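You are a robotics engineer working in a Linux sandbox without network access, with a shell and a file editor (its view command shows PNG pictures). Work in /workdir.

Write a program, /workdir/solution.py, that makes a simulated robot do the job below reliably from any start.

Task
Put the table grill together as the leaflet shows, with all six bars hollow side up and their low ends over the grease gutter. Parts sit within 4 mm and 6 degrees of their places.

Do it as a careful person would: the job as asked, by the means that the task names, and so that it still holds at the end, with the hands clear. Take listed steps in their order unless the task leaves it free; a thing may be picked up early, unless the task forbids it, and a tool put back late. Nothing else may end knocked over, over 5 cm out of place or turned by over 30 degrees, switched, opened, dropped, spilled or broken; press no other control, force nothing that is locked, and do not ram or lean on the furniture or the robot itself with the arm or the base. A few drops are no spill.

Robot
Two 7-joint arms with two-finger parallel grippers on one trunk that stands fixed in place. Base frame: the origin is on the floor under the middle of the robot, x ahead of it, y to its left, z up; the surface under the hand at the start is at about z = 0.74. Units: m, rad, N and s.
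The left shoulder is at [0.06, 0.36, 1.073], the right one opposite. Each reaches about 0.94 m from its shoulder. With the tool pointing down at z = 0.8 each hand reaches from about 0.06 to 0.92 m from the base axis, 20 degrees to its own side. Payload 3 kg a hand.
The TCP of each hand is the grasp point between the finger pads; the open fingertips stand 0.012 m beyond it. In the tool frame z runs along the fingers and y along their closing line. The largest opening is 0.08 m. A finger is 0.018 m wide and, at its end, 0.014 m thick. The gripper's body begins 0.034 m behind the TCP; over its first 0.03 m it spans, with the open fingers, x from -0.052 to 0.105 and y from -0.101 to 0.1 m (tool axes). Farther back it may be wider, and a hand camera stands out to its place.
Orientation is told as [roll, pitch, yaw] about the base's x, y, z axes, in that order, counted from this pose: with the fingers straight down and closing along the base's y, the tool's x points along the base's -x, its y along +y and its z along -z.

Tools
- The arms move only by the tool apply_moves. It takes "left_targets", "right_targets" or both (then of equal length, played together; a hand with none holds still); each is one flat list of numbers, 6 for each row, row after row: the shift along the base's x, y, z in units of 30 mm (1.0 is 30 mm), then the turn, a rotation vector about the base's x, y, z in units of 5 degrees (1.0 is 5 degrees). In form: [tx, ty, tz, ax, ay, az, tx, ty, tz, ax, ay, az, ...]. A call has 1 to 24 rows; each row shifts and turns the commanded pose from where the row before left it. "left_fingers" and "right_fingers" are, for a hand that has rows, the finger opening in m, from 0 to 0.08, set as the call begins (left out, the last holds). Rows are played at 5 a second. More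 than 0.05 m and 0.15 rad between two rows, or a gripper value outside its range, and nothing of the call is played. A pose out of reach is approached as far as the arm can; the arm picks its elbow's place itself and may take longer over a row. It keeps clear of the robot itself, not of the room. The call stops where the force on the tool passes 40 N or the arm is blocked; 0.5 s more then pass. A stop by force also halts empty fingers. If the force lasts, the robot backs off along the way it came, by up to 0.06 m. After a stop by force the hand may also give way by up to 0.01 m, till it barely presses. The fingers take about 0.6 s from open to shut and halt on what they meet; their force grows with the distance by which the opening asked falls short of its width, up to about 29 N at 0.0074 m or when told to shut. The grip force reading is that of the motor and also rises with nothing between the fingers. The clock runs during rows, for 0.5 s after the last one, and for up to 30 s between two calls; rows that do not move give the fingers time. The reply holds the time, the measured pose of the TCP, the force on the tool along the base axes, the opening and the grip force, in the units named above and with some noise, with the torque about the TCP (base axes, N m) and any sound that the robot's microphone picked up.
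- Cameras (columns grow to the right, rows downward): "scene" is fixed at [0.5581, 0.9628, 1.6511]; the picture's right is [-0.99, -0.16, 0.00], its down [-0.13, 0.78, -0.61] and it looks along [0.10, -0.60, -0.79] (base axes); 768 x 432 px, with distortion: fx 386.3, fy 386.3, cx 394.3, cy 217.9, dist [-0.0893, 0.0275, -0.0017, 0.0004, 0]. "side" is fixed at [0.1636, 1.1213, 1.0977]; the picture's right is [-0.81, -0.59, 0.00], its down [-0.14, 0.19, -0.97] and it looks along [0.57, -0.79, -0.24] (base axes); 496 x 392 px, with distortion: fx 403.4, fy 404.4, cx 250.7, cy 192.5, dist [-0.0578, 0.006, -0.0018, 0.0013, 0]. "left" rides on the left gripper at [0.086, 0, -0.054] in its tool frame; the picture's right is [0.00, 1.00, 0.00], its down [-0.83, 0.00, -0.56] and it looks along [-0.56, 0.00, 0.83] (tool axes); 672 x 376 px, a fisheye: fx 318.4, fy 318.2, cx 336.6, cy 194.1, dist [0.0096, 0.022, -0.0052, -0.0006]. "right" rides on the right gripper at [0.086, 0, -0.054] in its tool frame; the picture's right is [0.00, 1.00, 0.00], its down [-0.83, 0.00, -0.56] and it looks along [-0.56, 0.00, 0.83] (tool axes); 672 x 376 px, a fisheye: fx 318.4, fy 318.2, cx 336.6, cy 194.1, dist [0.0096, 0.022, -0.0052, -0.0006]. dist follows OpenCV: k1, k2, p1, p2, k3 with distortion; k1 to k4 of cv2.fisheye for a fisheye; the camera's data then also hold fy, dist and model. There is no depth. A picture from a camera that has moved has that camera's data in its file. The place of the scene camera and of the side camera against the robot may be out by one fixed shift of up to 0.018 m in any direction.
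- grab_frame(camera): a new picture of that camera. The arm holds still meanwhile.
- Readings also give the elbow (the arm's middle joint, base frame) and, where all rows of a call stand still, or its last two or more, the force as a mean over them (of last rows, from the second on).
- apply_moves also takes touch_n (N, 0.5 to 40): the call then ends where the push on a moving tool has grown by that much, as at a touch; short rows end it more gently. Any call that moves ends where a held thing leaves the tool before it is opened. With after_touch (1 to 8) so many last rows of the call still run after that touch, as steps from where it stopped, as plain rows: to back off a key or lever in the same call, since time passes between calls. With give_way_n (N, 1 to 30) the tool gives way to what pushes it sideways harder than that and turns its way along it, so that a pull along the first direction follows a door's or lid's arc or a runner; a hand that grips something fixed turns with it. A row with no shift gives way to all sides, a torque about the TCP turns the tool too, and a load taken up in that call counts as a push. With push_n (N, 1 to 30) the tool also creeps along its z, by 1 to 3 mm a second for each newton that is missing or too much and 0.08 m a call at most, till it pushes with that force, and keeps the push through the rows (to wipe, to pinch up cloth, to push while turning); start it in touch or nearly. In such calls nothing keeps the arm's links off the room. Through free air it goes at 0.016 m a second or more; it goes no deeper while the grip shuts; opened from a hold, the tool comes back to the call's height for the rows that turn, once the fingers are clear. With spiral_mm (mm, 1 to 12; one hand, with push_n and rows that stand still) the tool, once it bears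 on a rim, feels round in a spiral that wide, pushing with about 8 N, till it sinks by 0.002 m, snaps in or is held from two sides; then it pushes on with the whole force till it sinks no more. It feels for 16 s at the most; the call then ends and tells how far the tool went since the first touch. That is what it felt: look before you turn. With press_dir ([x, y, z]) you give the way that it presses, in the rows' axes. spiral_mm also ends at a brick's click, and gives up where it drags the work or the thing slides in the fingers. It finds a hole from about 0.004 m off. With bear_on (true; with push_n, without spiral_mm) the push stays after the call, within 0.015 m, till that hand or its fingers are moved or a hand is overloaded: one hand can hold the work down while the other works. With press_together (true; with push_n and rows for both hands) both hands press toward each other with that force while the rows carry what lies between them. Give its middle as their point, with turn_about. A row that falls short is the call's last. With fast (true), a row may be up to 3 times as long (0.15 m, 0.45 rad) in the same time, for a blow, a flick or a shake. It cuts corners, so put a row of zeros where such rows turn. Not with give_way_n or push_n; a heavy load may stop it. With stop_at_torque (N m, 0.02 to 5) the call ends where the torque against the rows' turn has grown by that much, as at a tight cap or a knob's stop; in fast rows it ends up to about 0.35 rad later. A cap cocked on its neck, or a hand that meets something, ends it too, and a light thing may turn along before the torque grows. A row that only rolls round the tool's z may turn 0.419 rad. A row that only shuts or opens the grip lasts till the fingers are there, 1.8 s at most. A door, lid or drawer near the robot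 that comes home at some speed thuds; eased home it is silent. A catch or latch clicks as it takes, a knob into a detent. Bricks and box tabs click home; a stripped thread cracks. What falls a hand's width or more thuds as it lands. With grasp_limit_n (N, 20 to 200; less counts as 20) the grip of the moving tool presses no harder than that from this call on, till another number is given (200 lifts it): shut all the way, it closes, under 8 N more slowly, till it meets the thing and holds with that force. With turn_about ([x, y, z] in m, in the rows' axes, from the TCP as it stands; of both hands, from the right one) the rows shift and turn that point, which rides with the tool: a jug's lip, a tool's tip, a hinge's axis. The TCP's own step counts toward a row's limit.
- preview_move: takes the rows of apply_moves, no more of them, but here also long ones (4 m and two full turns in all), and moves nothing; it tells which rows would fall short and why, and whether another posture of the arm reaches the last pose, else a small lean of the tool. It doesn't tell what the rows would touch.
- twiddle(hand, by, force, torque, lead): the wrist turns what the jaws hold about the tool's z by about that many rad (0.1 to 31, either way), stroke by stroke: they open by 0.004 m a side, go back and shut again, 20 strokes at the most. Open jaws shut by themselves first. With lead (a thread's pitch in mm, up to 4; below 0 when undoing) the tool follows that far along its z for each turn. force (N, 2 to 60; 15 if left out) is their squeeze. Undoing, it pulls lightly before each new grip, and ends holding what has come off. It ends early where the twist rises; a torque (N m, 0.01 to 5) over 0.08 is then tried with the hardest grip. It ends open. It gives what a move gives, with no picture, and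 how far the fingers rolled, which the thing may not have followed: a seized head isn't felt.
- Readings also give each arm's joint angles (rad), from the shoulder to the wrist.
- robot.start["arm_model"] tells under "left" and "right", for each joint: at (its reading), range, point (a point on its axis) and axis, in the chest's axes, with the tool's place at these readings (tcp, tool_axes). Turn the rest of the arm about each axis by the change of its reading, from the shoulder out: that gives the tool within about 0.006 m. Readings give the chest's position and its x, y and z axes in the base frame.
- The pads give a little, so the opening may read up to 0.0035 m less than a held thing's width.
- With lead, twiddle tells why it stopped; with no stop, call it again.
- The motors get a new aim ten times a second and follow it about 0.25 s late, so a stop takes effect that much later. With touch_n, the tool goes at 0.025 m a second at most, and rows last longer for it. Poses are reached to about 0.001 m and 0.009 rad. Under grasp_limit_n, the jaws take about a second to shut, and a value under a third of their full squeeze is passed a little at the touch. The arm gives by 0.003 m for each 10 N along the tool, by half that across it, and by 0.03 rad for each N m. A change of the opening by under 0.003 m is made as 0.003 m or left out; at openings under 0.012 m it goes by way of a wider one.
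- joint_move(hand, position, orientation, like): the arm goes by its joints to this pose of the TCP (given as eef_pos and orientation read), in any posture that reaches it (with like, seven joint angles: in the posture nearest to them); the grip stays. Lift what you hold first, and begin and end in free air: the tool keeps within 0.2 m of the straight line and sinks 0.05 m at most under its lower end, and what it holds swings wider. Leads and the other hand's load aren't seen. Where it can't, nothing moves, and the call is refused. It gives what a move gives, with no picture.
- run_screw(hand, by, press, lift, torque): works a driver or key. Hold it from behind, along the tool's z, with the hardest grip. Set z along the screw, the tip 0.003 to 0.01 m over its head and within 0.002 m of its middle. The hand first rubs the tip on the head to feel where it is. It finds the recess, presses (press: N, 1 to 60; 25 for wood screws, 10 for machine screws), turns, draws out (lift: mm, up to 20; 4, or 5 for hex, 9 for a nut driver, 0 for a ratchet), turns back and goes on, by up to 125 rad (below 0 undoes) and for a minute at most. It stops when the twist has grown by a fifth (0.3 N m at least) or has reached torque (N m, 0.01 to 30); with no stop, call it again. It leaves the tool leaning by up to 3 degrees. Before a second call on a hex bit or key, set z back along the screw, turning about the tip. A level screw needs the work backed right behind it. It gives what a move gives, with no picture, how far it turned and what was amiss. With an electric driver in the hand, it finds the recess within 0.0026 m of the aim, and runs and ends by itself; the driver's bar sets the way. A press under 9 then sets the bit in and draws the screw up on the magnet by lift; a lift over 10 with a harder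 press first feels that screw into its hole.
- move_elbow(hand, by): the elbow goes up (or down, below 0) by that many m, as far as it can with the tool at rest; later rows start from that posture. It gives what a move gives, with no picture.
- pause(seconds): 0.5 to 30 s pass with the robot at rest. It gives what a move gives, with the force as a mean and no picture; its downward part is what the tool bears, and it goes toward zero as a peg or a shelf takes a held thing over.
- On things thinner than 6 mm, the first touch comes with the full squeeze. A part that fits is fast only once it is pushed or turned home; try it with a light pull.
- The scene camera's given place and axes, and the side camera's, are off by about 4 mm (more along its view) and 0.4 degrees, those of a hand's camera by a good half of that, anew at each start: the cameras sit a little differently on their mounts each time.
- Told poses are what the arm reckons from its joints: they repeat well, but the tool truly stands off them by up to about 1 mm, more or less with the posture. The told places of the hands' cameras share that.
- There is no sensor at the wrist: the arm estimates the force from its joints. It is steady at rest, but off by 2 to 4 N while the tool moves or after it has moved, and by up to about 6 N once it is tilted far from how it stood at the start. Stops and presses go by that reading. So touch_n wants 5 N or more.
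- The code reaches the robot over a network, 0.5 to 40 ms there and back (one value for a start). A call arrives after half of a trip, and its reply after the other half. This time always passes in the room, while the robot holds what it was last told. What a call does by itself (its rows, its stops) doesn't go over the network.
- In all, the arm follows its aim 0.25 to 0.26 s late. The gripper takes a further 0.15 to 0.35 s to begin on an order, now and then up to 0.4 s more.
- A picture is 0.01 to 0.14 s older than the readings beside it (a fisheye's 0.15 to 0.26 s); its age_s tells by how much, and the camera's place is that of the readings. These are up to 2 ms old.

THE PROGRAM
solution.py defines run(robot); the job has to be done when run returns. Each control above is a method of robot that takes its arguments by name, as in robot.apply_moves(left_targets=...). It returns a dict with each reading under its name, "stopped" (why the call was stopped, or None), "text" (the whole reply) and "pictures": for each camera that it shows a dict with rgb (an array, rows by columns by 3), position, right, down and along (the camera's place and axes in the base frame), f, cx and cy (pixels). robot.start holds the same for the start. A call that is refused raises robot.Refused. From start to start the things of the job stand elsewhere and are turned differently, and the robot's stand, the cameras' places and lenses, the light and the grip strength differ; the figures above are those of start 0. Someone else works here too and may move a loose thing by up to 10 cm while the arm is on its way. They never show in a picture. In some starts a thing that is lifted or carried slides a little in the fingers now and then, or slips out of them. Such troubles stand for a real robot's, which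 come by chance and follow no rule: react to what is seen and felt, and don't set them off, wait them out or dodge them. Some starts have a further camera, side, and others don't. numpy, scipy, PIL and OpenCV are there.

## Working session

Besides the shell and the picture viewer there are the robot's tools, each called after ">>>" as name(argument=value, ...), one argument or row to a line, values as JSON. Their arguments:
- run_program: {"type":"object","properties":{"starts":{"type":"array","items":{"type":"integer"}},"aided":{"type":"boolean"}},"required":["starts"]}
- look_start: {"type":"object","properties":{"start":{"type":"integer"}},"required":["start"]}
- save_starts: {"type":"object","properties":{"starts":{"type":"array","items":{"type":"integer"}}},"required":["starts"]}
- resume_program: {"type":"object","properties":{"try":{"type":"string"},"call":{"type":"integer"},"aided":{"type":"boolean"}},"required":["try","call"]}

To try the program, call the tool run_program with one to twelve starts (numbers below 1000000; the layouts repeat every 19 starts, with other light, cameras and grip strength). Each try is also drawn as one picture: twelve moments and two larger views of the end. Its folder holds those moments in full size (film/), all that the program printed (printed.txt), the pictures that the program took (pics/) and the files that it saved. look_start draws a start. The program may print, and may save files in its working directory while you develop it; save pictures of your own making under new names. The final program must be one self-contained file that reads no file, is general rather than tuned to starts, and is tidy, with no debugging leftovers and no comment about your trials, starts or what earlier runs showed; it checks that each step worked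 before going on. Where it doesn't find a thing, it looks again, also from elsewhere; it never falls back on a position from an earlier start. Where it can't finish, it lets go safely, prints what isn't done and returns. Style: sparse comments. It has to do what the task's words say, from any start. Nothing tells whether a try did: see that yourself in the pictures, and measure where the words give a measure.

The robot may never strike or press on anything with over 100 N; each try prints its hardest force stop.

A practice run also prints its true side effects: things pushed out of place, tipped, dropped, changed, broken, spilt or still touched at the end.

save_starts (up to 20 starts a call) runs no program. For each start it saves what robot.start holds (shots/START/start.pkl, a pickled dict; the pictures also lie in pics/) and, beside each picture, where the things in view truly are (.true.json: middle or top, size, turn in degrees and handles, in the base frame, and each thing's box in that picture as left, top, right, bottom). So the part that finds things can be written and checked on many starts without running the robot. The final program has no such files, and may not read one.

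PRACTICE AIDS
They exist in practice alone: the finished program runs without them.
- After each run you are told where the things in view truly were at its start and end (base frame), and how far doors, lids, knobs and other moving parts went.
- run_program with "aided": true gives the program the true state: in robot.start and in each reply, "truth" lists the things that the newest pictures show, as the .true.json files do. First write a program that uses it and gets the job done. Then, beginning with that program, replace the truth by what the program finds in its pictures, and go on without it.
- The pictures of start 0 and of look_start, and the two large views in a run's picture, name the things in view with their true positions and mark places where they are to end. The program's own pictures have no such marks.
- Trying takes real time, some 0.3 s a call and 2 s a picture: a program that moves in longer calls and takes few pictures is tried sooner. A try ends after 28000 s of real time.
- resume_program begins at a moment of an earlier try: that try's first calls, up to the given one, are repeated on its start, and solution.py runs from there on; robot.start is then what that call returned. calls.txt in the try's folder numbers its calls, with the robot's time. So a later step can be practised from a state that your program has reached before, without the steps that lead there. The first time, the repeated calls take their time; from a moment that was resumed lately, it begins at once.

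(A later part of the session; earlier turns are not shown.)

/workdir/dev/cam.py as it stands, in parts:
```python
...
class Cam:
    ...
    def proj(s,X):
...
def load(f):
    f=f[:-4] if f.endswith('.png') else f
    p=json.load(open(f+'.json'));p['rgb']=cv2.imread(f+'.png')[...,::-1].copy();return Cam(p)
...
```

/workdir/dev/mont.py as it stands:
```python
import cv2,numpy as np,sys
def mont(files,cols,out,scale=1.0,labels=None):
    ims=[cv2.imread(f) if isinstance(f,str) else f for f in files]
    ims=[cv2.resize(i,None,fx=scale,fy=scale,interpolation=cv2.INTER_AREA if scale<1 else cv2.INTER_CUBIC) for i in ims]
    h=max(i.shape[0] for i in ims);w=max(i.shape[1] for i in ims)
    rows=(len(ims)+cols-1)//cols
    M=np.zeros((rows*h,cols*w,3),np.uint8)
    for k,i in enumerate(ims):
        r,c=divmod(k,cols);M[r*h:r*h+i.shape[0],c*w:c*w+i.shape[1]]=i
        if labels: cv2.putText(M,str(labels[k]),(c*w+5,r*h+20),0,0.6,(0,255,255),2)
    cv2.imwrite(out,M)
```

>>> run_program(
  starts=[4,10],
  aided=true,
)

```text
start 4: the program ran to its end; ended at 68 s after 59 calls; force stops 0; side effects: none; picture: runs/003_start4/film.png
truly, at the start (base frame, m): table brazier middle [0.778, 0.216, 0.789], turned -87.0 degrees; coal pan middle [0.781, 0.685, 0.754], turned 149.0 degrees; grease gutter middle [0.634, 0.341, 0.75], turned -92.0 degrees; notched rail middle [0.779, 0.533, 0.771], turned -1.0 degrees; notched rail middle [0.778, 0.483, 0.771], turned -1.0 degrees; grill bar middle [0.685, -0.012, 0.769], turned -68.0 degrees; grill bar middle [0.701, -0.049, 0.769], turned -68.0 degrees; grill bar middle [0.716, -0.086, 0.769], turned -68.0 degrees; grill bar middle [0.731, -0.123, 0.769], turned -68.0 degrees; grill bar middle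 [0.746, -0.16, 0.769], turned -68.0 degrees; grill bar middle [0.762, -0.197, 0.769], turned -68.0 degrees; notched block middle [0.723, -0.104, 0.754], turned -68.0 degrees
truly, at the end (base frame, m): table brazier middle [0.778, 0.216, 0.789], turned -87.0 degrees; coal pan middle [0.781, 0.685, 0.754], turned 149.0 degrees; grease gutter middle [0.634, 0.341, 0.75], turned -92.0 degrees; notched rail middle [0.779, 0.533, 0.771], turned -1.0 degrees; notched rail middle [0.778, 0.483, 0.771], turned -1.0 degrees; grill bar middle [0.685, -0.012, 0.769], turned -68.0 degrees; grill bar middle [0.701, -0.049, 0.769], turned -68.0 degrees; grill bar middle [0.716, -0.086, 0.769], turned -68.0 degrees; grill bar middle [0.731, -0.123, 0.769], turned -68.0 degrees; grill bar middle [0.746, -0.16, 0.769], turned -68.0 degrees; grill bar middle [0.762, -0.197, 0.769], turned -68.0 degrees; notched block middle [0.723, -0.104, 0.754], turned -68.0 degrees; slotted block middle [0.778, 0.508, 0.752], turned -91.0 degrees
.7734 0.2497 0.9302] -> [0.7733, 0.2497, 0.9298] [-0.2 -0.1 80.1] None F [0.2, 0.1, -0.8] w 0.0801 18.4 
left [0.7118 0.216  0.988 ] -> [0.712, 0.2156, 0.9882] [ 0.1 -0.1 -0.2] None F [0.3, 0.3, -0.5] w 0.0801 21.6 
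left [0.7392 0.2548 0.9715] -> [0.7392, 0.255, 0.9713] [  0.    0.1 -44.9] None F [-0.6, 1.4, 0.1] w 0.0801 23.9 
left [0.7734 0.1823 0.9302] -> [0.7732, 0.1819, 0.9299] [ -0.1   0.1 -79.9] None F [-0.6, 0.1, -0.1] w 0.0801 25.8 
left [0.7118 0.216  0.988 ] -> [0.7118, 0.2164, 0.9886] [ 0.3 -0.1  0.1] None F [0.3, 0.7, 0.3] w 0.0801 29.0 
left [0.729 0.533 1.   ] -> [0.728, 0.5335, 0.9992] [-0.2  0.   0. ] None F [-1.4, -0.3, -0.2] w 0.0801 31.5 
left [0.7953 0.533  0.9225] -> [0.7751, 0.5329, 0.9459] [ 0.  17.6  0.1] None F [-0.2, -1.3, 0.0] w 0.0801 33.5 SHORT
left [0.7412 0.5647 0.9152] -> [0.7416, 0.5647, 0.9146] [ -0.1   0.1 -40.1] None F [-0.8, 0.7, -0.7] w 0.0801 35.8 
left [0.7704 0.5815 0.9152] -> [0.7704, 0.5814, 0.9151] [  0.1   0.  -80.1] None F [-1.0, -0.5, -0.1] w 0.0801 37.9 
left [0.731 0.685 1.   ] -> [0.7311, 0.6842, 1.0001] [-0.2 -0.1  0.1] None F [-0.5, 0.7, -0.3] w 0.0801 41.0 
left [0.7973 0.685  0.9055] -> [0.7558, 0.685, 0.9641] [ 0.2  9.4 -0.3] None F [-0.1, -0.1, -0.2] w 0.0801 42.2 SHORT
left [0.7432 0.7167 0.8982] -> [0.743, 0.7165, 0.8981] [ -0.4   0.1 -39.8] None F [-0.4, 0.1, 0.3] w 0.0801 44.4 
left [0.7724 0.7335 0.8982] -> [0.7711, 0.7335, 0.8985] [  0.4   0.  -79.8] None F [-0.2, 0.2, -0.1] w 0.0801 46.5 
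left [0.584 0.341 1.   ] -> [0.5849, 0.3406, 0.9997] [-0.2 -0.2 -0.2] None F [0.3, 0.4, 0.1] w 0.0801 50.0 
left [0.6503 0.341  0.9015] -> [0.6498, 0.3413, 0.9023] [ 0.1 25.  -0.1] None F [0.6, 0.1, -0.4] w 0.0801 51.7 
left [0.5962 0.3727 0.8942] -> [0.5963, 0.3731, 0.894] [  0.1   0.1 -40. ] None F [0.6, 0.1, 0.1] w 0.0801 54.0 
left [0.6254 0.3895 0.8942] -> [0.6256, 0.3891, 0.8941] [ -0.2  -0.2 -79.8] None F [-0.4, -0.4, -0.9] w 0.0801 56.2 
left [0.55 0.4  1.05] -> [0.5496, 0.4001, 1.05] [-0.1  0.  -0.1] None F [0.0, -0.5, -0.8] w 0.0801 59.3 
right [ 0.7398 -0.1045  0.9205] -> [0.7316, -0.1062, 0.9277] [-0.1 23.7  0.1] None F [3.0, -0.6, 2.3] w 0.0801 61.4 SHORT
right [ 0.6968 -0.1045  0.8802] -> [0.697, -0.1053, 0.8799] [0.  0.2 0.1] None F [1.9, 1.0, 1.1] w 0.0801 63.4 
right [ 0.5895 -0.1045  0.8483] -> [0.5893, -0.1047, 0.8482] [  0.4 -25.2  -0.5] None F [1.3, 0.2, 0.5] w 0.0801 65.2 
right [ 0.7105 -0.1402  0.8967] -> [0.7103, -0.1407, 0.8965] [-0.2  0.1 70.3] None F [1.0, 1.7, 0.0] w 0.0801 68.1

start 10: the program ran to its end; ended at 69 s after 59 calls; force stops 0; side effects: none; picture: runs/003_start10/film.png
truly, at the start (base frame, m): table brazier middle [0.823, 0.221, 0.789], turned 80.0 degrees; coal pan middle [0.765, 0.692, 0.754], turned 153.0 degrees; grease gutter middle [0.646, 0.213, 0.75], turned -92.0 degrees; notched rail middle [0.751, 0.51, 0.771], turned 3.0 degrees; notched rail middle [0.753, 0.46, 0.771], turned 3.0 degrees; grill bar middle [0.791, -0.05, 0.769], turned -120.0 degrees; grill bar middle [0.771, -0.084, 0.769], turned -120.0 degrees; grill bar middle [0.751, -0.119, 0.769], turned -120.0 degrees; grill bar middle [0.731, -0.154, 0.769], turned -120.0 degrees; grill bar middle [0.711, -0.188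, 0.769], turned -120.0 degrees; grill bar middle [0.691, -0.223, 0.769], turned -120.0 degrees; notched block middle [0.741, -0.136, 0.754], turned -120.0 degrees; slotted block middle [0.752, 0.485, 0.752], turned -87.0 degrees
truly, at the end (base frame, m): table brazier middle [0.823, 0.221, 0.789], turned 80.0 degrees; coal pan middle [0.765, 0.692, 0.754], turned 153.0 degrees; grease gutter middle [0.646, 0.213, 0.75], turned -92.0 degrees; notched rail middle [0.751, 0.51, 0.771], turned 3.0 degrees; notched rail middle [0.753, 0.46, 0.771], turned 3.0 degrees; grill bar middle [0.791, -0.05, 0.769], turned -120.0 degrees; grill bar middle [0.771, -0.084, 0.769], turned -120.0 degrees; grill bar middle [0.751, -0.119, 0.769], turned -120.0 degrees; grill bar middle [0.731, -0.154, 0.769], turned -120.0 degrees; grill bar middle [0.711, -0.188, 0.769], turned -120.0 degrees; grill bar middle [0.691, -0.223, 0.769], turned -120.0 degrees; notched block middle [0.741, -0.136, 0.754], turned -120.0 degrees; slotted block middle [0.752, 0.485, 0.752], turned -87.0 degrees
 0.2547 0.9302] -> [0.8186, 0.2546, 0.9301] [ 0.2  0.2 80.1] None F [1.6, -0.1, 0.3] w 0.0799 18.5 
left [0.7568 0.221  0.988 ] -> [0.7569, 0.2205, 0.9886] [ 0.  -0.4  0. ] None F [-1.2, -0.6, -0.6] w 0.0799 21.6 
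left [0.7842 0.2598 0.9715] -> [0.7841, 0.2603, 0.9725] [ -0.1   0.1 -45.2] None F [-0.6, -1.4, 1.7] w 0.0799 23.9 
left [0.8184 0.1873 0.9302] -> [0.8185, 0.1874, 0.9294] [  0.    0.2 -79.9] None F [3.1, 1.3, 0.1] w 0.0799 25.9 
left [0.7568 0.221  0.988 ] -> [0.7571, 0.2215, 0.9882] [ 0.2 -0.2  0.3] None F [0.1, 1.2, 1.0] w 0.0799 29.0 
left [0.701 0.51  1.   ] -> [0.701, 0.5099, 1.0002] [ 0.   0.1 -0.2] None F [-1.4, -0.2, 1.5] w 0.0799 31.5 
left [0.7673 0.51   0.9225] -> [0.762, 0.5095, 0.9282] [-0.2 22.8 -0.2] None F [-0.8, 0.1, 0.9] w 0.0799 33.3 SHORT
left [0.7132 0.5417 0.9152] -> [0.7125, 0.5417, 0.9152] [  0.1   0.2 -40. ] None F [1.4, -0.9, 1.3] w 0.0799 35.8 
left [0.7424 0.5585 0.9152] -> [0.7425, 0.5587, 0.9154] [ -0.2  -0.1 -79.9] None F [0.0, 0.6, 0.7] w 0.0799 38.0 
left [0.715 0.692 1.   ] -> [0.7151, 0.6923, 0.9997] [ 0.1 -0.2 -0.2] None F [0.4, -0.5, 0.3] w 0.0799 41.1 
left [0.7813 0.692  0.9055] -> [0.7457, 0.6917, 0.9562] [ 0.  11.4 -0.1] None F [-0.5, 0.4, 0.6] w 0.0799 42.4 SHORT
left [0.7272 0.7237 0.8982] -> [0.7263, 0.7231, 0.8989] [ -0.1   0.1 -40.2] None F [0.2, 0.8, -1.2] w 0.0799 44.5 
left [0.7564 0.7405 0.8982] -> [0.7563, 0.7413, 0.8978] [ -0.1  -0.3 -79.8] None F [0.5, 1.1, -0.1] w 0.0799 46.7 
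left [0.596 0.213 1.   ] -> [0.5957, 0.2127, 0.9997] [ 0.1  0.3 -0.1] None F [-0.9, 0.4, -0.7] w 0.0799 50.6 
left [0.6623 0.213  0.9015] -> [0.6625, 0.2133, 0.9025] [ 0.1 24.9  0.1] None F [0.3, -1.0, -1.0] w 0.0799 52.3 
left [0.6082 0.2447 0.8942] -> [0.6076, 0.2447, 0.8945] [  0.3   0.2 -39.9] None F [2.2, -1.9, 0.3] w 0.0799 54.6 
left [0.6374 0.2615 0.8942] -> [0.6375, 0.2614, 0.8935] [ -0.3   0.  -80.2] None F [0.3, -1.4, 0.4] w 0.0799 56.8 
left [0.55 0.4  1.05] -> [0.5497, 0.4001, 1.0499] [-0.1 -0.1  0.1] None F [3.1, 0.1, 0.5] w 0.0799 59.9 
right [ 0.7573 -0.1363  0.9205] -> [0.7405, -0.1351, 0.9321] [-0.1 23.2 -0.1] None F [-0.5, 1.1, -0.9] w 0.0799 62.3 SHORT
right [ 0.7143 -0.1363  0.8802] -> [0.7145, -0.1357, 0.88] [0.2 0.3 0. ] None F [-0.5, 1.3, -1.7] w 0.0799 64.2 
right [ 0.607  -0.1363  0.8483] -> [0.6071, -0.1364, 0.8489] [ -0.2 -25.1   0.3] None F [-0.1, -1.1, -1.1] w 0.0799 65.9 
right [ 0.728  -0.1721  0.8967] -> [0.7277, -0.1731, 0.8972] [ 0.1  0.  69.9] None F [-1.0, -0.6, -0.9] w 0.0799 68.8
```

```bash
cd /workdir && head -c 1200 runs/003_start4/printed.txt; echo; ls runs/003_start4/pics | tr '\n' ' '; cd dev; cat >> mont.py <<'E'
def gam(f,g=0.55):
    i=cv2.imread(f) if isinstance(f,str) else f
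    return (255*(i/255.)**g).astype(np.uint8)
E
python3 -c "
from mont import *
import glob
f=sorted(glob.glob('../runs/003_start4/pics/*left.png'))[1:]
k=[0,1,4,5,9,12]
mont([gam(f[i]) for i in k],2,'m1.png',1.45,[f[i][-12:] for i in k])
"
```

```text
[{"name": "table brazier", "centre": [0.778, 0.216, 0.789], "size": [0.308, 0.202, 0.098], "yaw": -87.0, "tilt": 0, "foot_top_z": [0.74, 0.838]}, {"name": "coal pan", "centre": [0.781, 0.685, 0.754], "size": [0.204, 0.11, 0.028], "yaw": 149.0, "tilt": 0, "foot_top_z": [0.74, 0.768]}, {"name": "grease gutter", "centre": [0.634, 0.341, 0.75], "size": [0.22, 0.028, 0.02], "yaw": -92.0, "tilt": 0, "foot_top_z": [0.74, 0.76]}, {"name": "notched rail", "centre": [0.779, 0.533, 0.771], "size": [0.256, 0.006, 0.042], "yaw": -1.0, "tilt": 0, "foot_top_z": [0.75, 0.792]}, {"name": "notched rail", "centre": [0.778, 0.483, 0.771], "size": [0.256, 0.006, 0.042], "yaw": -1.0, "tilt": 0, "foot_top_z": [0.75, 0.792]}, {"name": "grill bar", "centre": [0.685, -0.012, 0.769], "size": [0.024, 0.19, 0.016], "yaw": -68.0, "tilt": 0, "foot_top_z": [0.761, 0.776]}, {"name": "grill bar", "centre": [0.701, -0.049, 0.769], "size": [0.024, 0.19, 0.016], "yaw": -68.0, "tilt": 0, "foot_top_z": [0.761, 0.776]}, {"name": "grill bar", "centre": [0.716, -0.086, 0.769], "size": [0.024, 0.19, 0.016], "yaw": -68.0, "tilt": 0, "foot_top_z": [0.761, 0.776]}, {"name": "grill bar", "centre": [0.731, -0.123, 0.769], "size"
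000_left.json 000_left.png 000_right.json 000_right.png 000_scene.json 000_scene.png 000_side.json 000_side.png 003_left.json 003_left.png 005_left.json 005_left.png 008_left.json 008_left.png 010_left.json 010_left.png 012_left.json 012_left.png 015_left.json 015_left.png 017_left.json 017_left.png 019_left.json 019_left.png 022_left.json 022_left.png 024_left.json 024_left.png 027_left.json 027_left.png 029_left.json 029_left.png 031_left.json 031_left.png 034_left.json 034_left.png 037_left.json 037_left.png 040_left.json 040_left.png 042_left.json 042_left.png 046_left.json 046_left.png 048_left.json 048_left.png 051_left.json 051_left.png 055_left.json 055_left.png 057_left.json 057_left.png 059_left.json 059_left.png 063_right.json 063_right.png 065_right.json 065_right.png 068_right.json 068_right.png 070_right.json 070_right.png 
```

View /workdir/dev/m1.png

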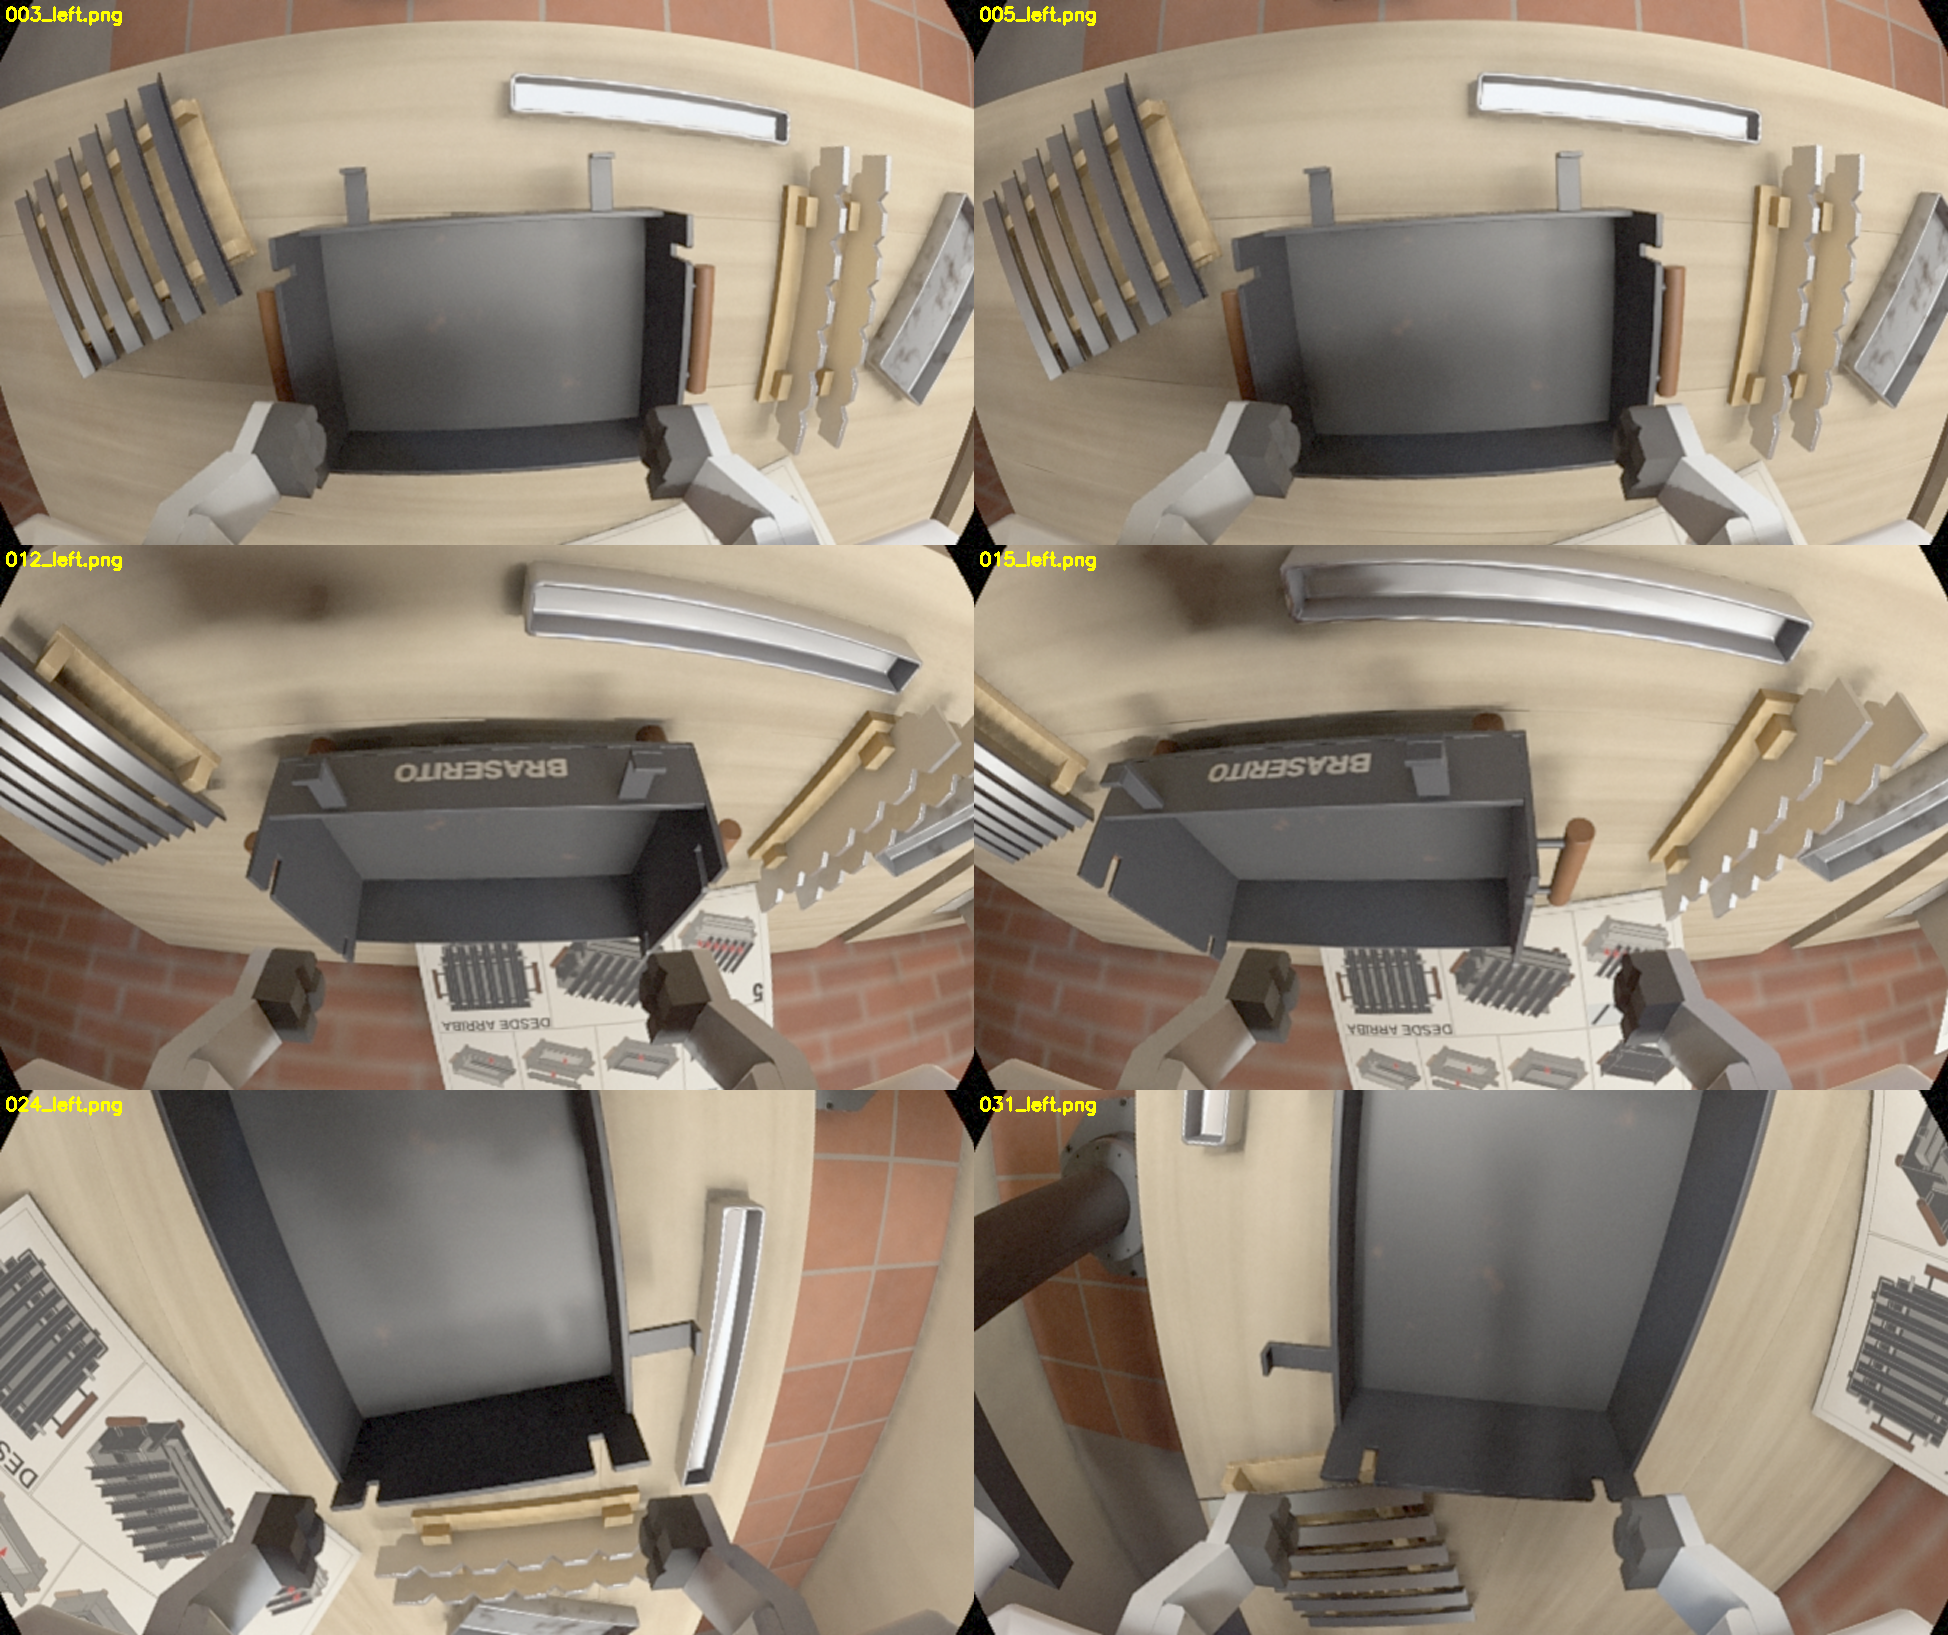

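```bash
cd /workdir/dev; python3 -c "
from mont import *
import glob
d='../runs/003_start4/pics/'
f=[d+n+'.png' for n in ['037_left','042_left','051_left','065_right','068_right','070_right']]
mont([gam(i,0.7) for i in f],2,'m1.png',1.45,[i[-12:] for i in f])
"
```

```text
(no output)
```

View /workdir/dev/m1.png

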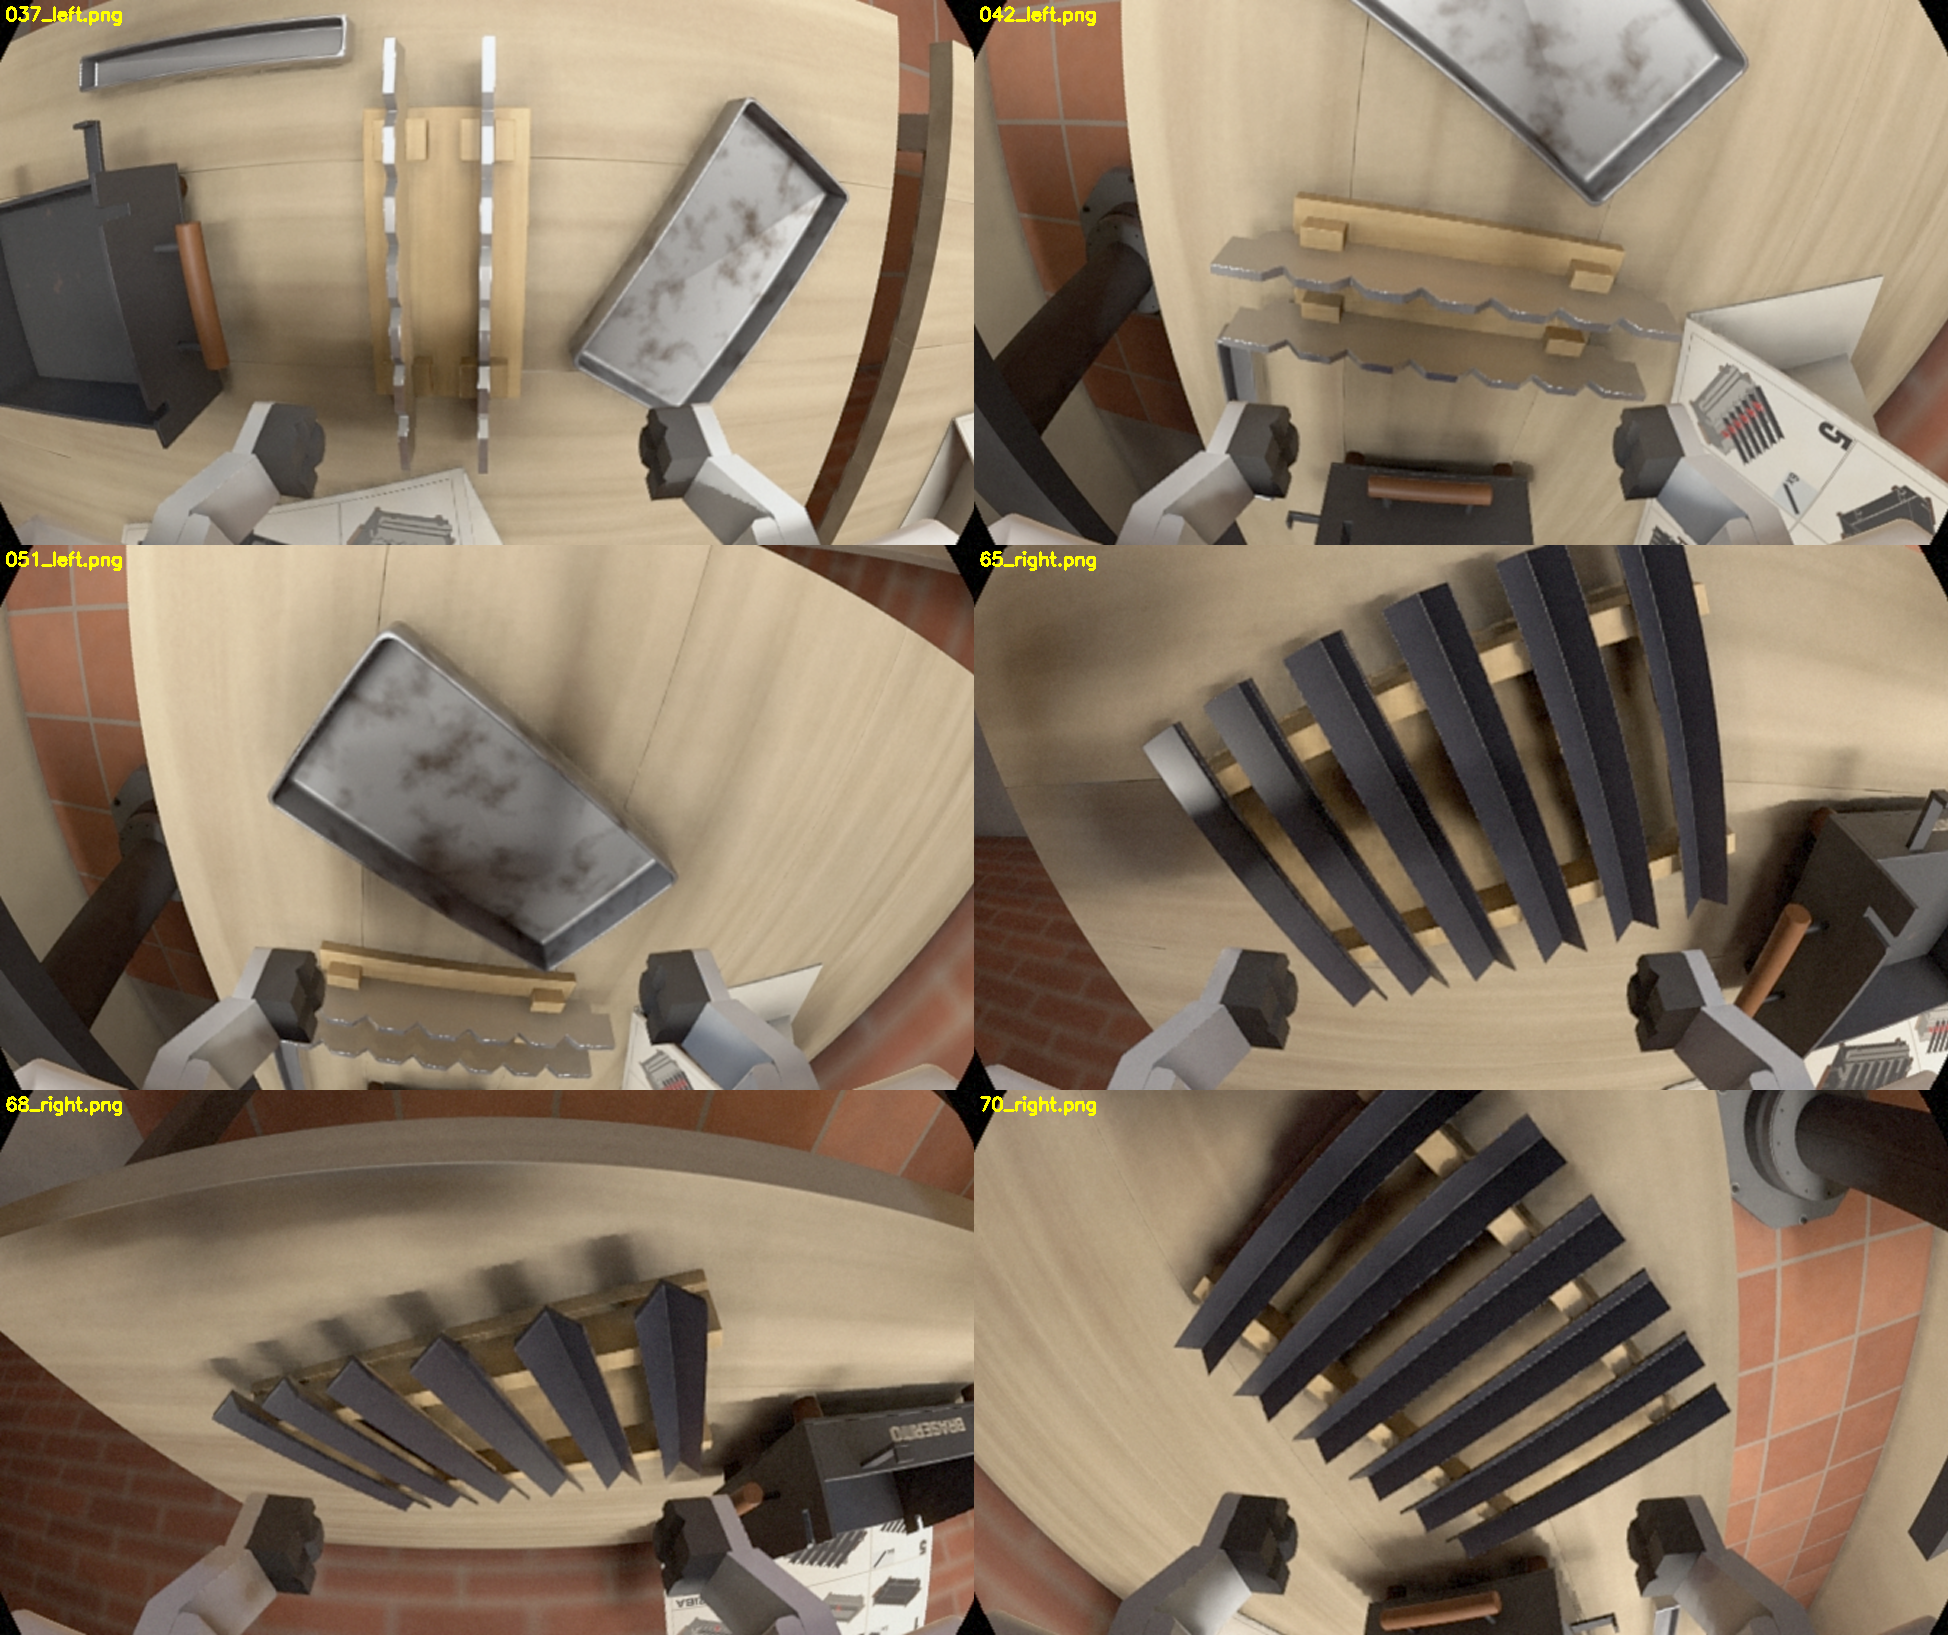

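```bash
cd /workdir/dev; cat > rect.py <<'E'
from cam import *
from mont import *
def frame(c,yaw):
    y=np.radians(yaw);return np.array([c[0],c[1],0.74]),np.array([[np.cos(y),np.sin(y),0],[-np.sin(y),np.cos(y),0],[0,0,1]])
def rect(cam,F,ax,val,ur,vr,res=0.0003,g=0.55,grid=0.01):
    o,A=F
    iu,iv={'x':(1,2),'y':(0,2),'z':(0,1)}[ax];iw='xyz'.index(ax)
    u=np.arange(ur[0],ur[1],res);v=np.arange(vr[1],vr[0],-res)
    L=np.zeros((len(v),len(u),3));L[...,iu]=u[None];L[...,iv]=v[:,None];L[...,iw]=val
    m=cam.proj(o+L@A).astype(np.float32)
    im=gam(cv2.remap(cam.rgb,m[...,0],m[...,1],cv2.INTER_CUBIC)[...,::-1],g).copy()
    for a in np.arange(np.ceil(ur[0]/grid),ur[1]/grid):
        x=int(round((a*grid-ur[0])/res))
        for b in np.arange(np.ceil(vr[0]/grid),vr[1]/grid):
            y=int(round((vr[1]-b*grid)/res));cv2.circle(im,(x,y),1,(0,255,0) if a%5 or b%5 else (0,0,255),-1)
        if a%2==0: cv2.putText(im,'%d'%round(a*grid*1000),(x-10,im.shape[0]-4),0,0.4,(255,0,0),1)
    for b in np.arange(np.ceil(vr[0]/grid),vr[1]/grid):
        y=int(round((vr[1]-b*grid)/res))
        if b%2==0: cv2.putText(im,'%d'%round(b*grid*1000),(1,y+4),0,0.4,(255,0,0),1)
    return im
E
python3 -c "
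from rect import *
d='../runs/003_start4/pics/'
F=frame([0.778,0.216],-87)
L=lambda n:load(d+n)
ims=[rect(L('003_left'),F,'z',0.098,(-0.16,0.16),(-0.11,0.11),0.0004),rect(L('010_left'),F,'z',0.098,(-0.16,0.16),(-0.11,0.11),0.0004),
rect(L('024_left'),F,'x',-0.116,(-0.11,0.11),(-0.01,0.11),0.000275),rect(L('031_left'),F,'x',0.116,(-0.11,0.11),(-0.01,0.11),0.000275),
rect(L('042_left'),F,'x',-0.12,(-0.11,0.11),(-0.01,0.11),0.000275),rect(L('012_left'),F,'y',-0.064,(-0.16,0.16),(-0.01,0.11),0.0004)]
a=np.hstack([i[:550,:800] for i in ims[:2]]);b=np.hstack([i[:,:800] for i in ims[2:4]]);c=np.hstack([ims[4][:,:800],np.pad(ims[5][:,:800],((0,ims[4].shape[0]-ims[5].shape[0]),(0,0),(0,0)))])
cv2.imwrite('m1.png',np.vstack([a,b,c]))
"
```

```text
(no output)
```

View /workdir/dev/m1.png

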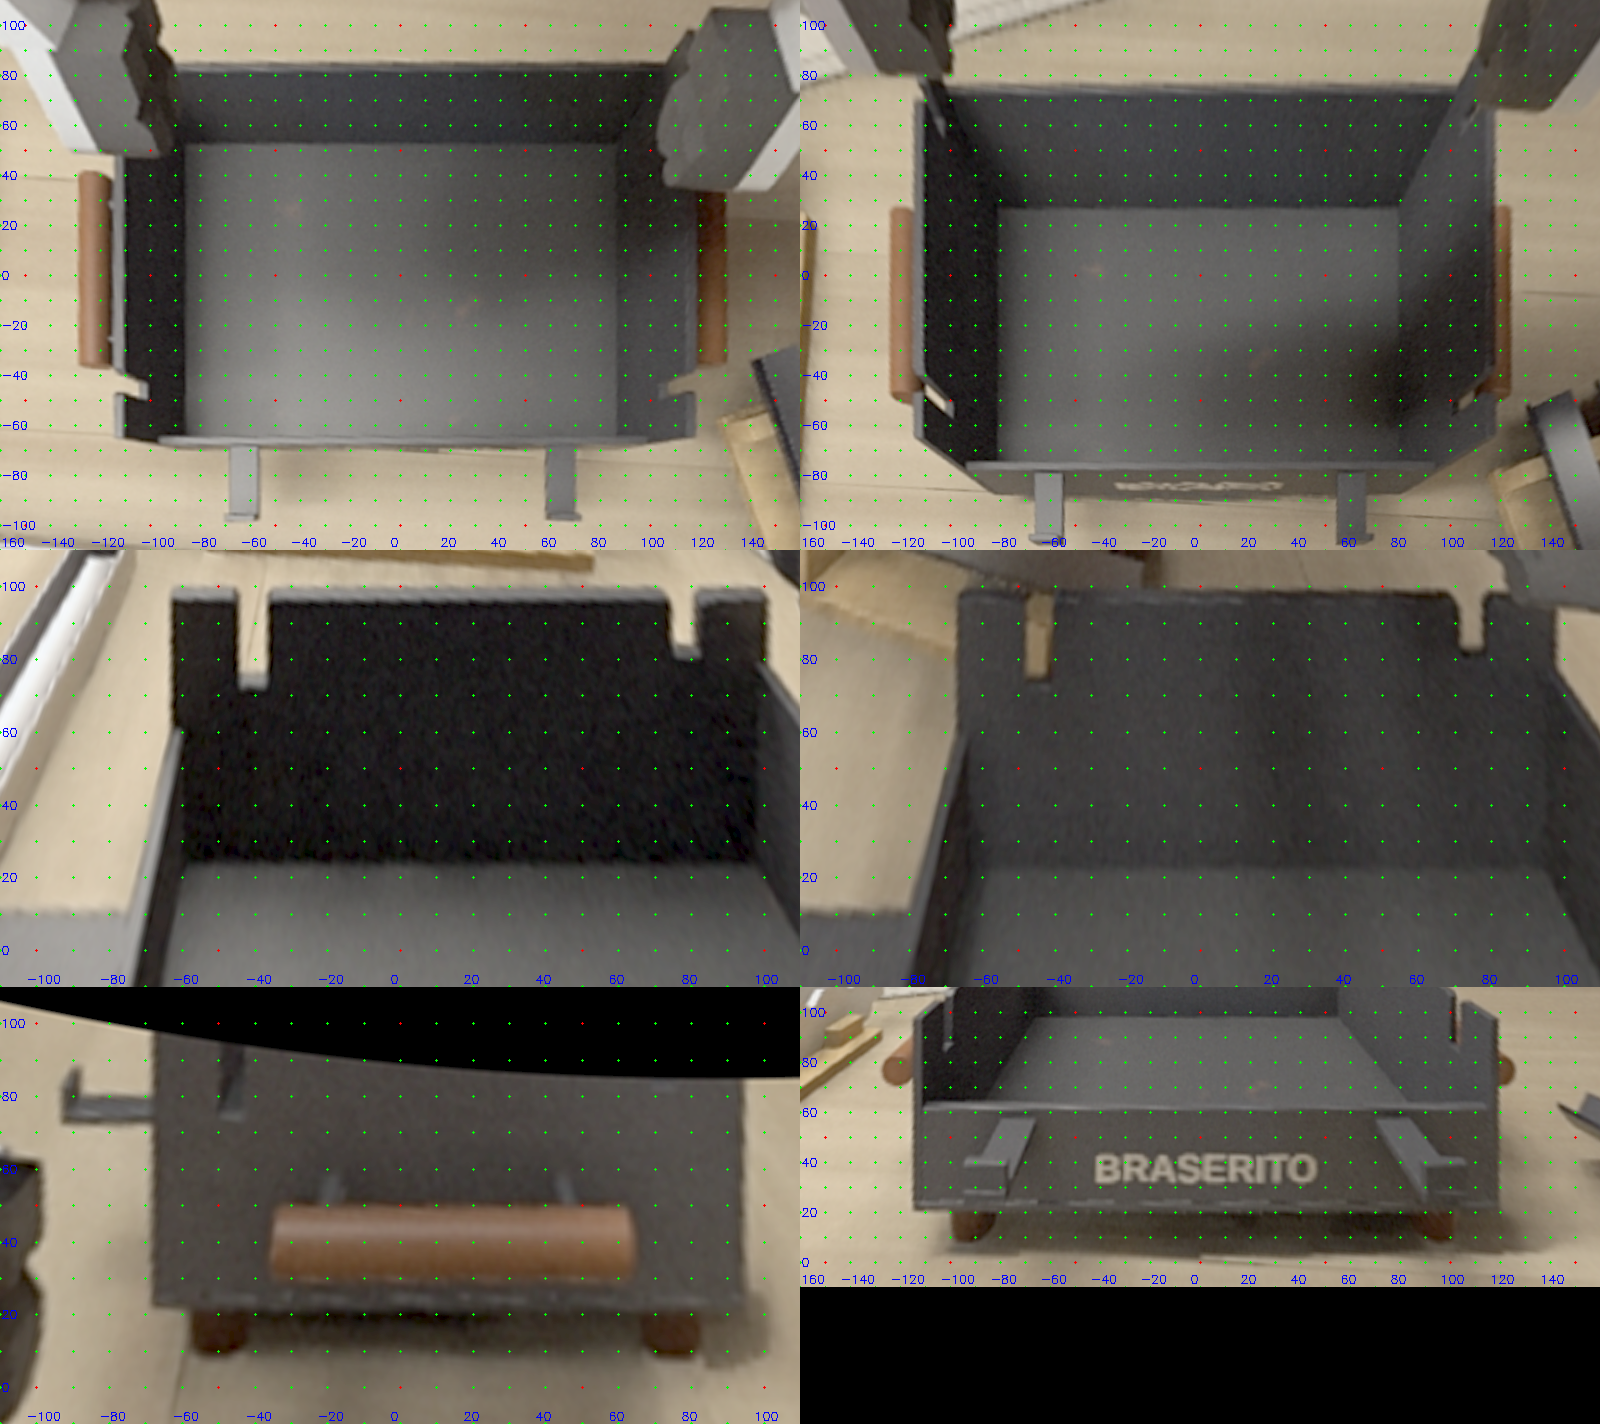

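>>> save_starts(
  starts=[19,20,24,26,38,45,64],
)

```text
shots/19: start.pkl, pics/000_scene.true.json, pics/000_right.true.json, pics/000_left.true.json, pics/000_side.true.json
shots/20: start.pkl, pics/000_scene.true.json, pics/000_right.true.json, pics/000_left.true.json, pics/000_side.true.json
shots/24: start.pkl, pics/000_scene.true.json, pics/000_right.true.json, pics/000_left.true.json, pics/000_side.true.json
shots/26: start.pkl, pics/000_scene.true.json, pics/000_right.true.json, pics/000_left.true.json, pics/000_side.true.json
shots/38: start.pkl, pics/000_scene.true.json, pics/000_right.true.json, pics/000_left.true.json, pics/000_side.true.json
shots/45: start.pkl, pics/000_scene.true.json, pics/000_right.true.json, pics/000_left.true.json, pics/000_side.true.json
shots/64: start.pkl, pics/000_scene.true.json, pics/000_right.true.json, pics/000_left.true.json, pics/000_side.true.json
```

```bash
cd /workdir/dev; python3 -c "
from mont import *
import json,pickle
S=[1,2,5,7,8,9,10,11,14,16,18,19,20,24,26,38]
mont([f'../shots/{s}/pics/000_{\"left\" if i%2 else \"right\"}.png' for i,s in enumerate(S)],4,'m1.png',0.7,S)
for s in [0,19,38,1,20,5,24,7,26,45,64]:
    t=json.load(open(f'../shots/{s}/pics/000_scene.true.json'))['things'];st=pickle.load(open(f'../shots/{s}/start.pkl','rb'))
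    print(s,[(x['name'][:9],x['centre'][:2],x['yaw']) for x in t[:4]],st['left_eef_pos'],list(st['pictures']),st['pictures']['left']['f'],st['pictures']['scene']['position'])
"
```

```text
0 [('table bra', [0.767, 0.216], -84.0), ('coal pan', [0.732, 0.678], 143.0), ('grease gu', [0.57, 0.243], -99.0), ('notched r', [0.802, 0.503], 9.0)] [0.5494, 0.3408, 1.0117] ['scene', 'right', 'left', 'side'] 318.4 [0.5581 0.9628 1.6511]
19 [('table bra', [0.767, 0.216], -84.0), ('coal pan', [0.732, 0.678], 143.0), ('grease gu', [0.57, 0.243], -99.0), ('notched r', [0.802, 0.503], 9.0)] [0.5144, 0.3293, 1.1061] ['scene', 'right', 'left', 'side'] 318.4 [0.5669 0.8976 1.71  ]
38 [('table bra', [0.767, 0.216], -84.0), ('coal pan', [0.732, 0.678], 143.0), ('grease gu', [0.57, 0.243], -99.0), ('notched r', [0.802, 0.503], 9.0)] [0.6042, 0.3149, 1.1075] ['scene', 'right', 'left', 'side'] 318.4 [0.068  1.2573 1.6385]
1 [('table bra', [0.752, 0.23], -174.0), ('coal pan', [0.796, 0.633], -105.0), ('grease gu', [0.732, 0.046], -179.0), ('notched r', [0.737, 0.452], 1.0)] [0.505, 0.235, 1.1098] ['scene', 'right', 'left', 'side'] 318.4 [ 0.4947 -0.6098  1.9531]
20 [('table bra', [0.752, 0.23], -174.0), ('coal pan', [0.796, 0.633], -105.0), ('grease gu', [0.732, 0.046], -179.0), ('notched r', [0.737, 0.452], 1.0)] [0.4949, 0.281, 1.101] ['scene', 'right', 'left', 'side'] 318.4 [0.3721 0.774  1.6833]
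5 [('table bra', [0.843, 0.012], -92.0), ('coal pan', [0.84, 0.482], 8.0), ('grease gu', [0.638, 0.007], 84.0), ('notched r', [0.794, 0.298], 8.0)] [0.5372, 0.1847, 1.0625] ['scene', 'right', 'left', 'side'] 318.4 [1.1516 0.8421 1.9511]
24 [('table bra', [0.843, 0.012], -92.0), ('coal pan', [0.84, 0.482], 8.0), ('grease gu', [0.638, 0.007], 84.0), ('notched r', [0.794, 0.298], 8.0)] [0.5883, 0.1759, 1.1049] ['scene', 'right', 'left', 'side'] 318.4 [-0.1924  1.2763  1.8601]
7 [('table bra', [0.899, 0.104], -93.0), ('coal pan', [0.833, 0.521], 164.0), ('grease gu', [0.684, 0.273], -99.0), ('notched r', [0.864, 0.37], -4.0)] [0.4887, 0.2199, 1.0733] ['scene', 'right', 'left', 'side'] 318.4 [ 0.5935 -0.5911  1.5604]
26 [('table bra', [0.899, 0.104], -93.0), ('coal pan', [0.833, 0.521], 164.0), ('grease gu', [0.684, 0.273], -99.0), ('notched r', [0.864, 0.37], -4.0)] [0.4913, 0.2318, 1.0582] ['scene', 'right', 'left', 'side'] 318.4 [0.4274 0.7452 1.6097]
45 [('table bra', [0.899, 0.104], -93.0), ('coal pan', [0.833, 0.521], 164.0), ('grease gu', [0.684, 0.273], -99.0), ('notched r', [0.864, 0.37], -4.0)] [0.5424, 0.2195, 1.0176] ['scene', 'right', 'left', 'side'] 318.4 [0.5842 0.7714 1.6426]
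64 [('table bra', [0.899, 0.104], -93.0), ('coal pan', [0.833, 0.521], 164.0), ('grease gu', [0.684, 0.273], -99.0), ('notched r', [0.864, 0.37], -4.0)] [0.5473, 0.2718, 1.0706] ['scene', 'right', 'left', 'side'] 318.4 [0.6188 0.6857 1.7189]
```

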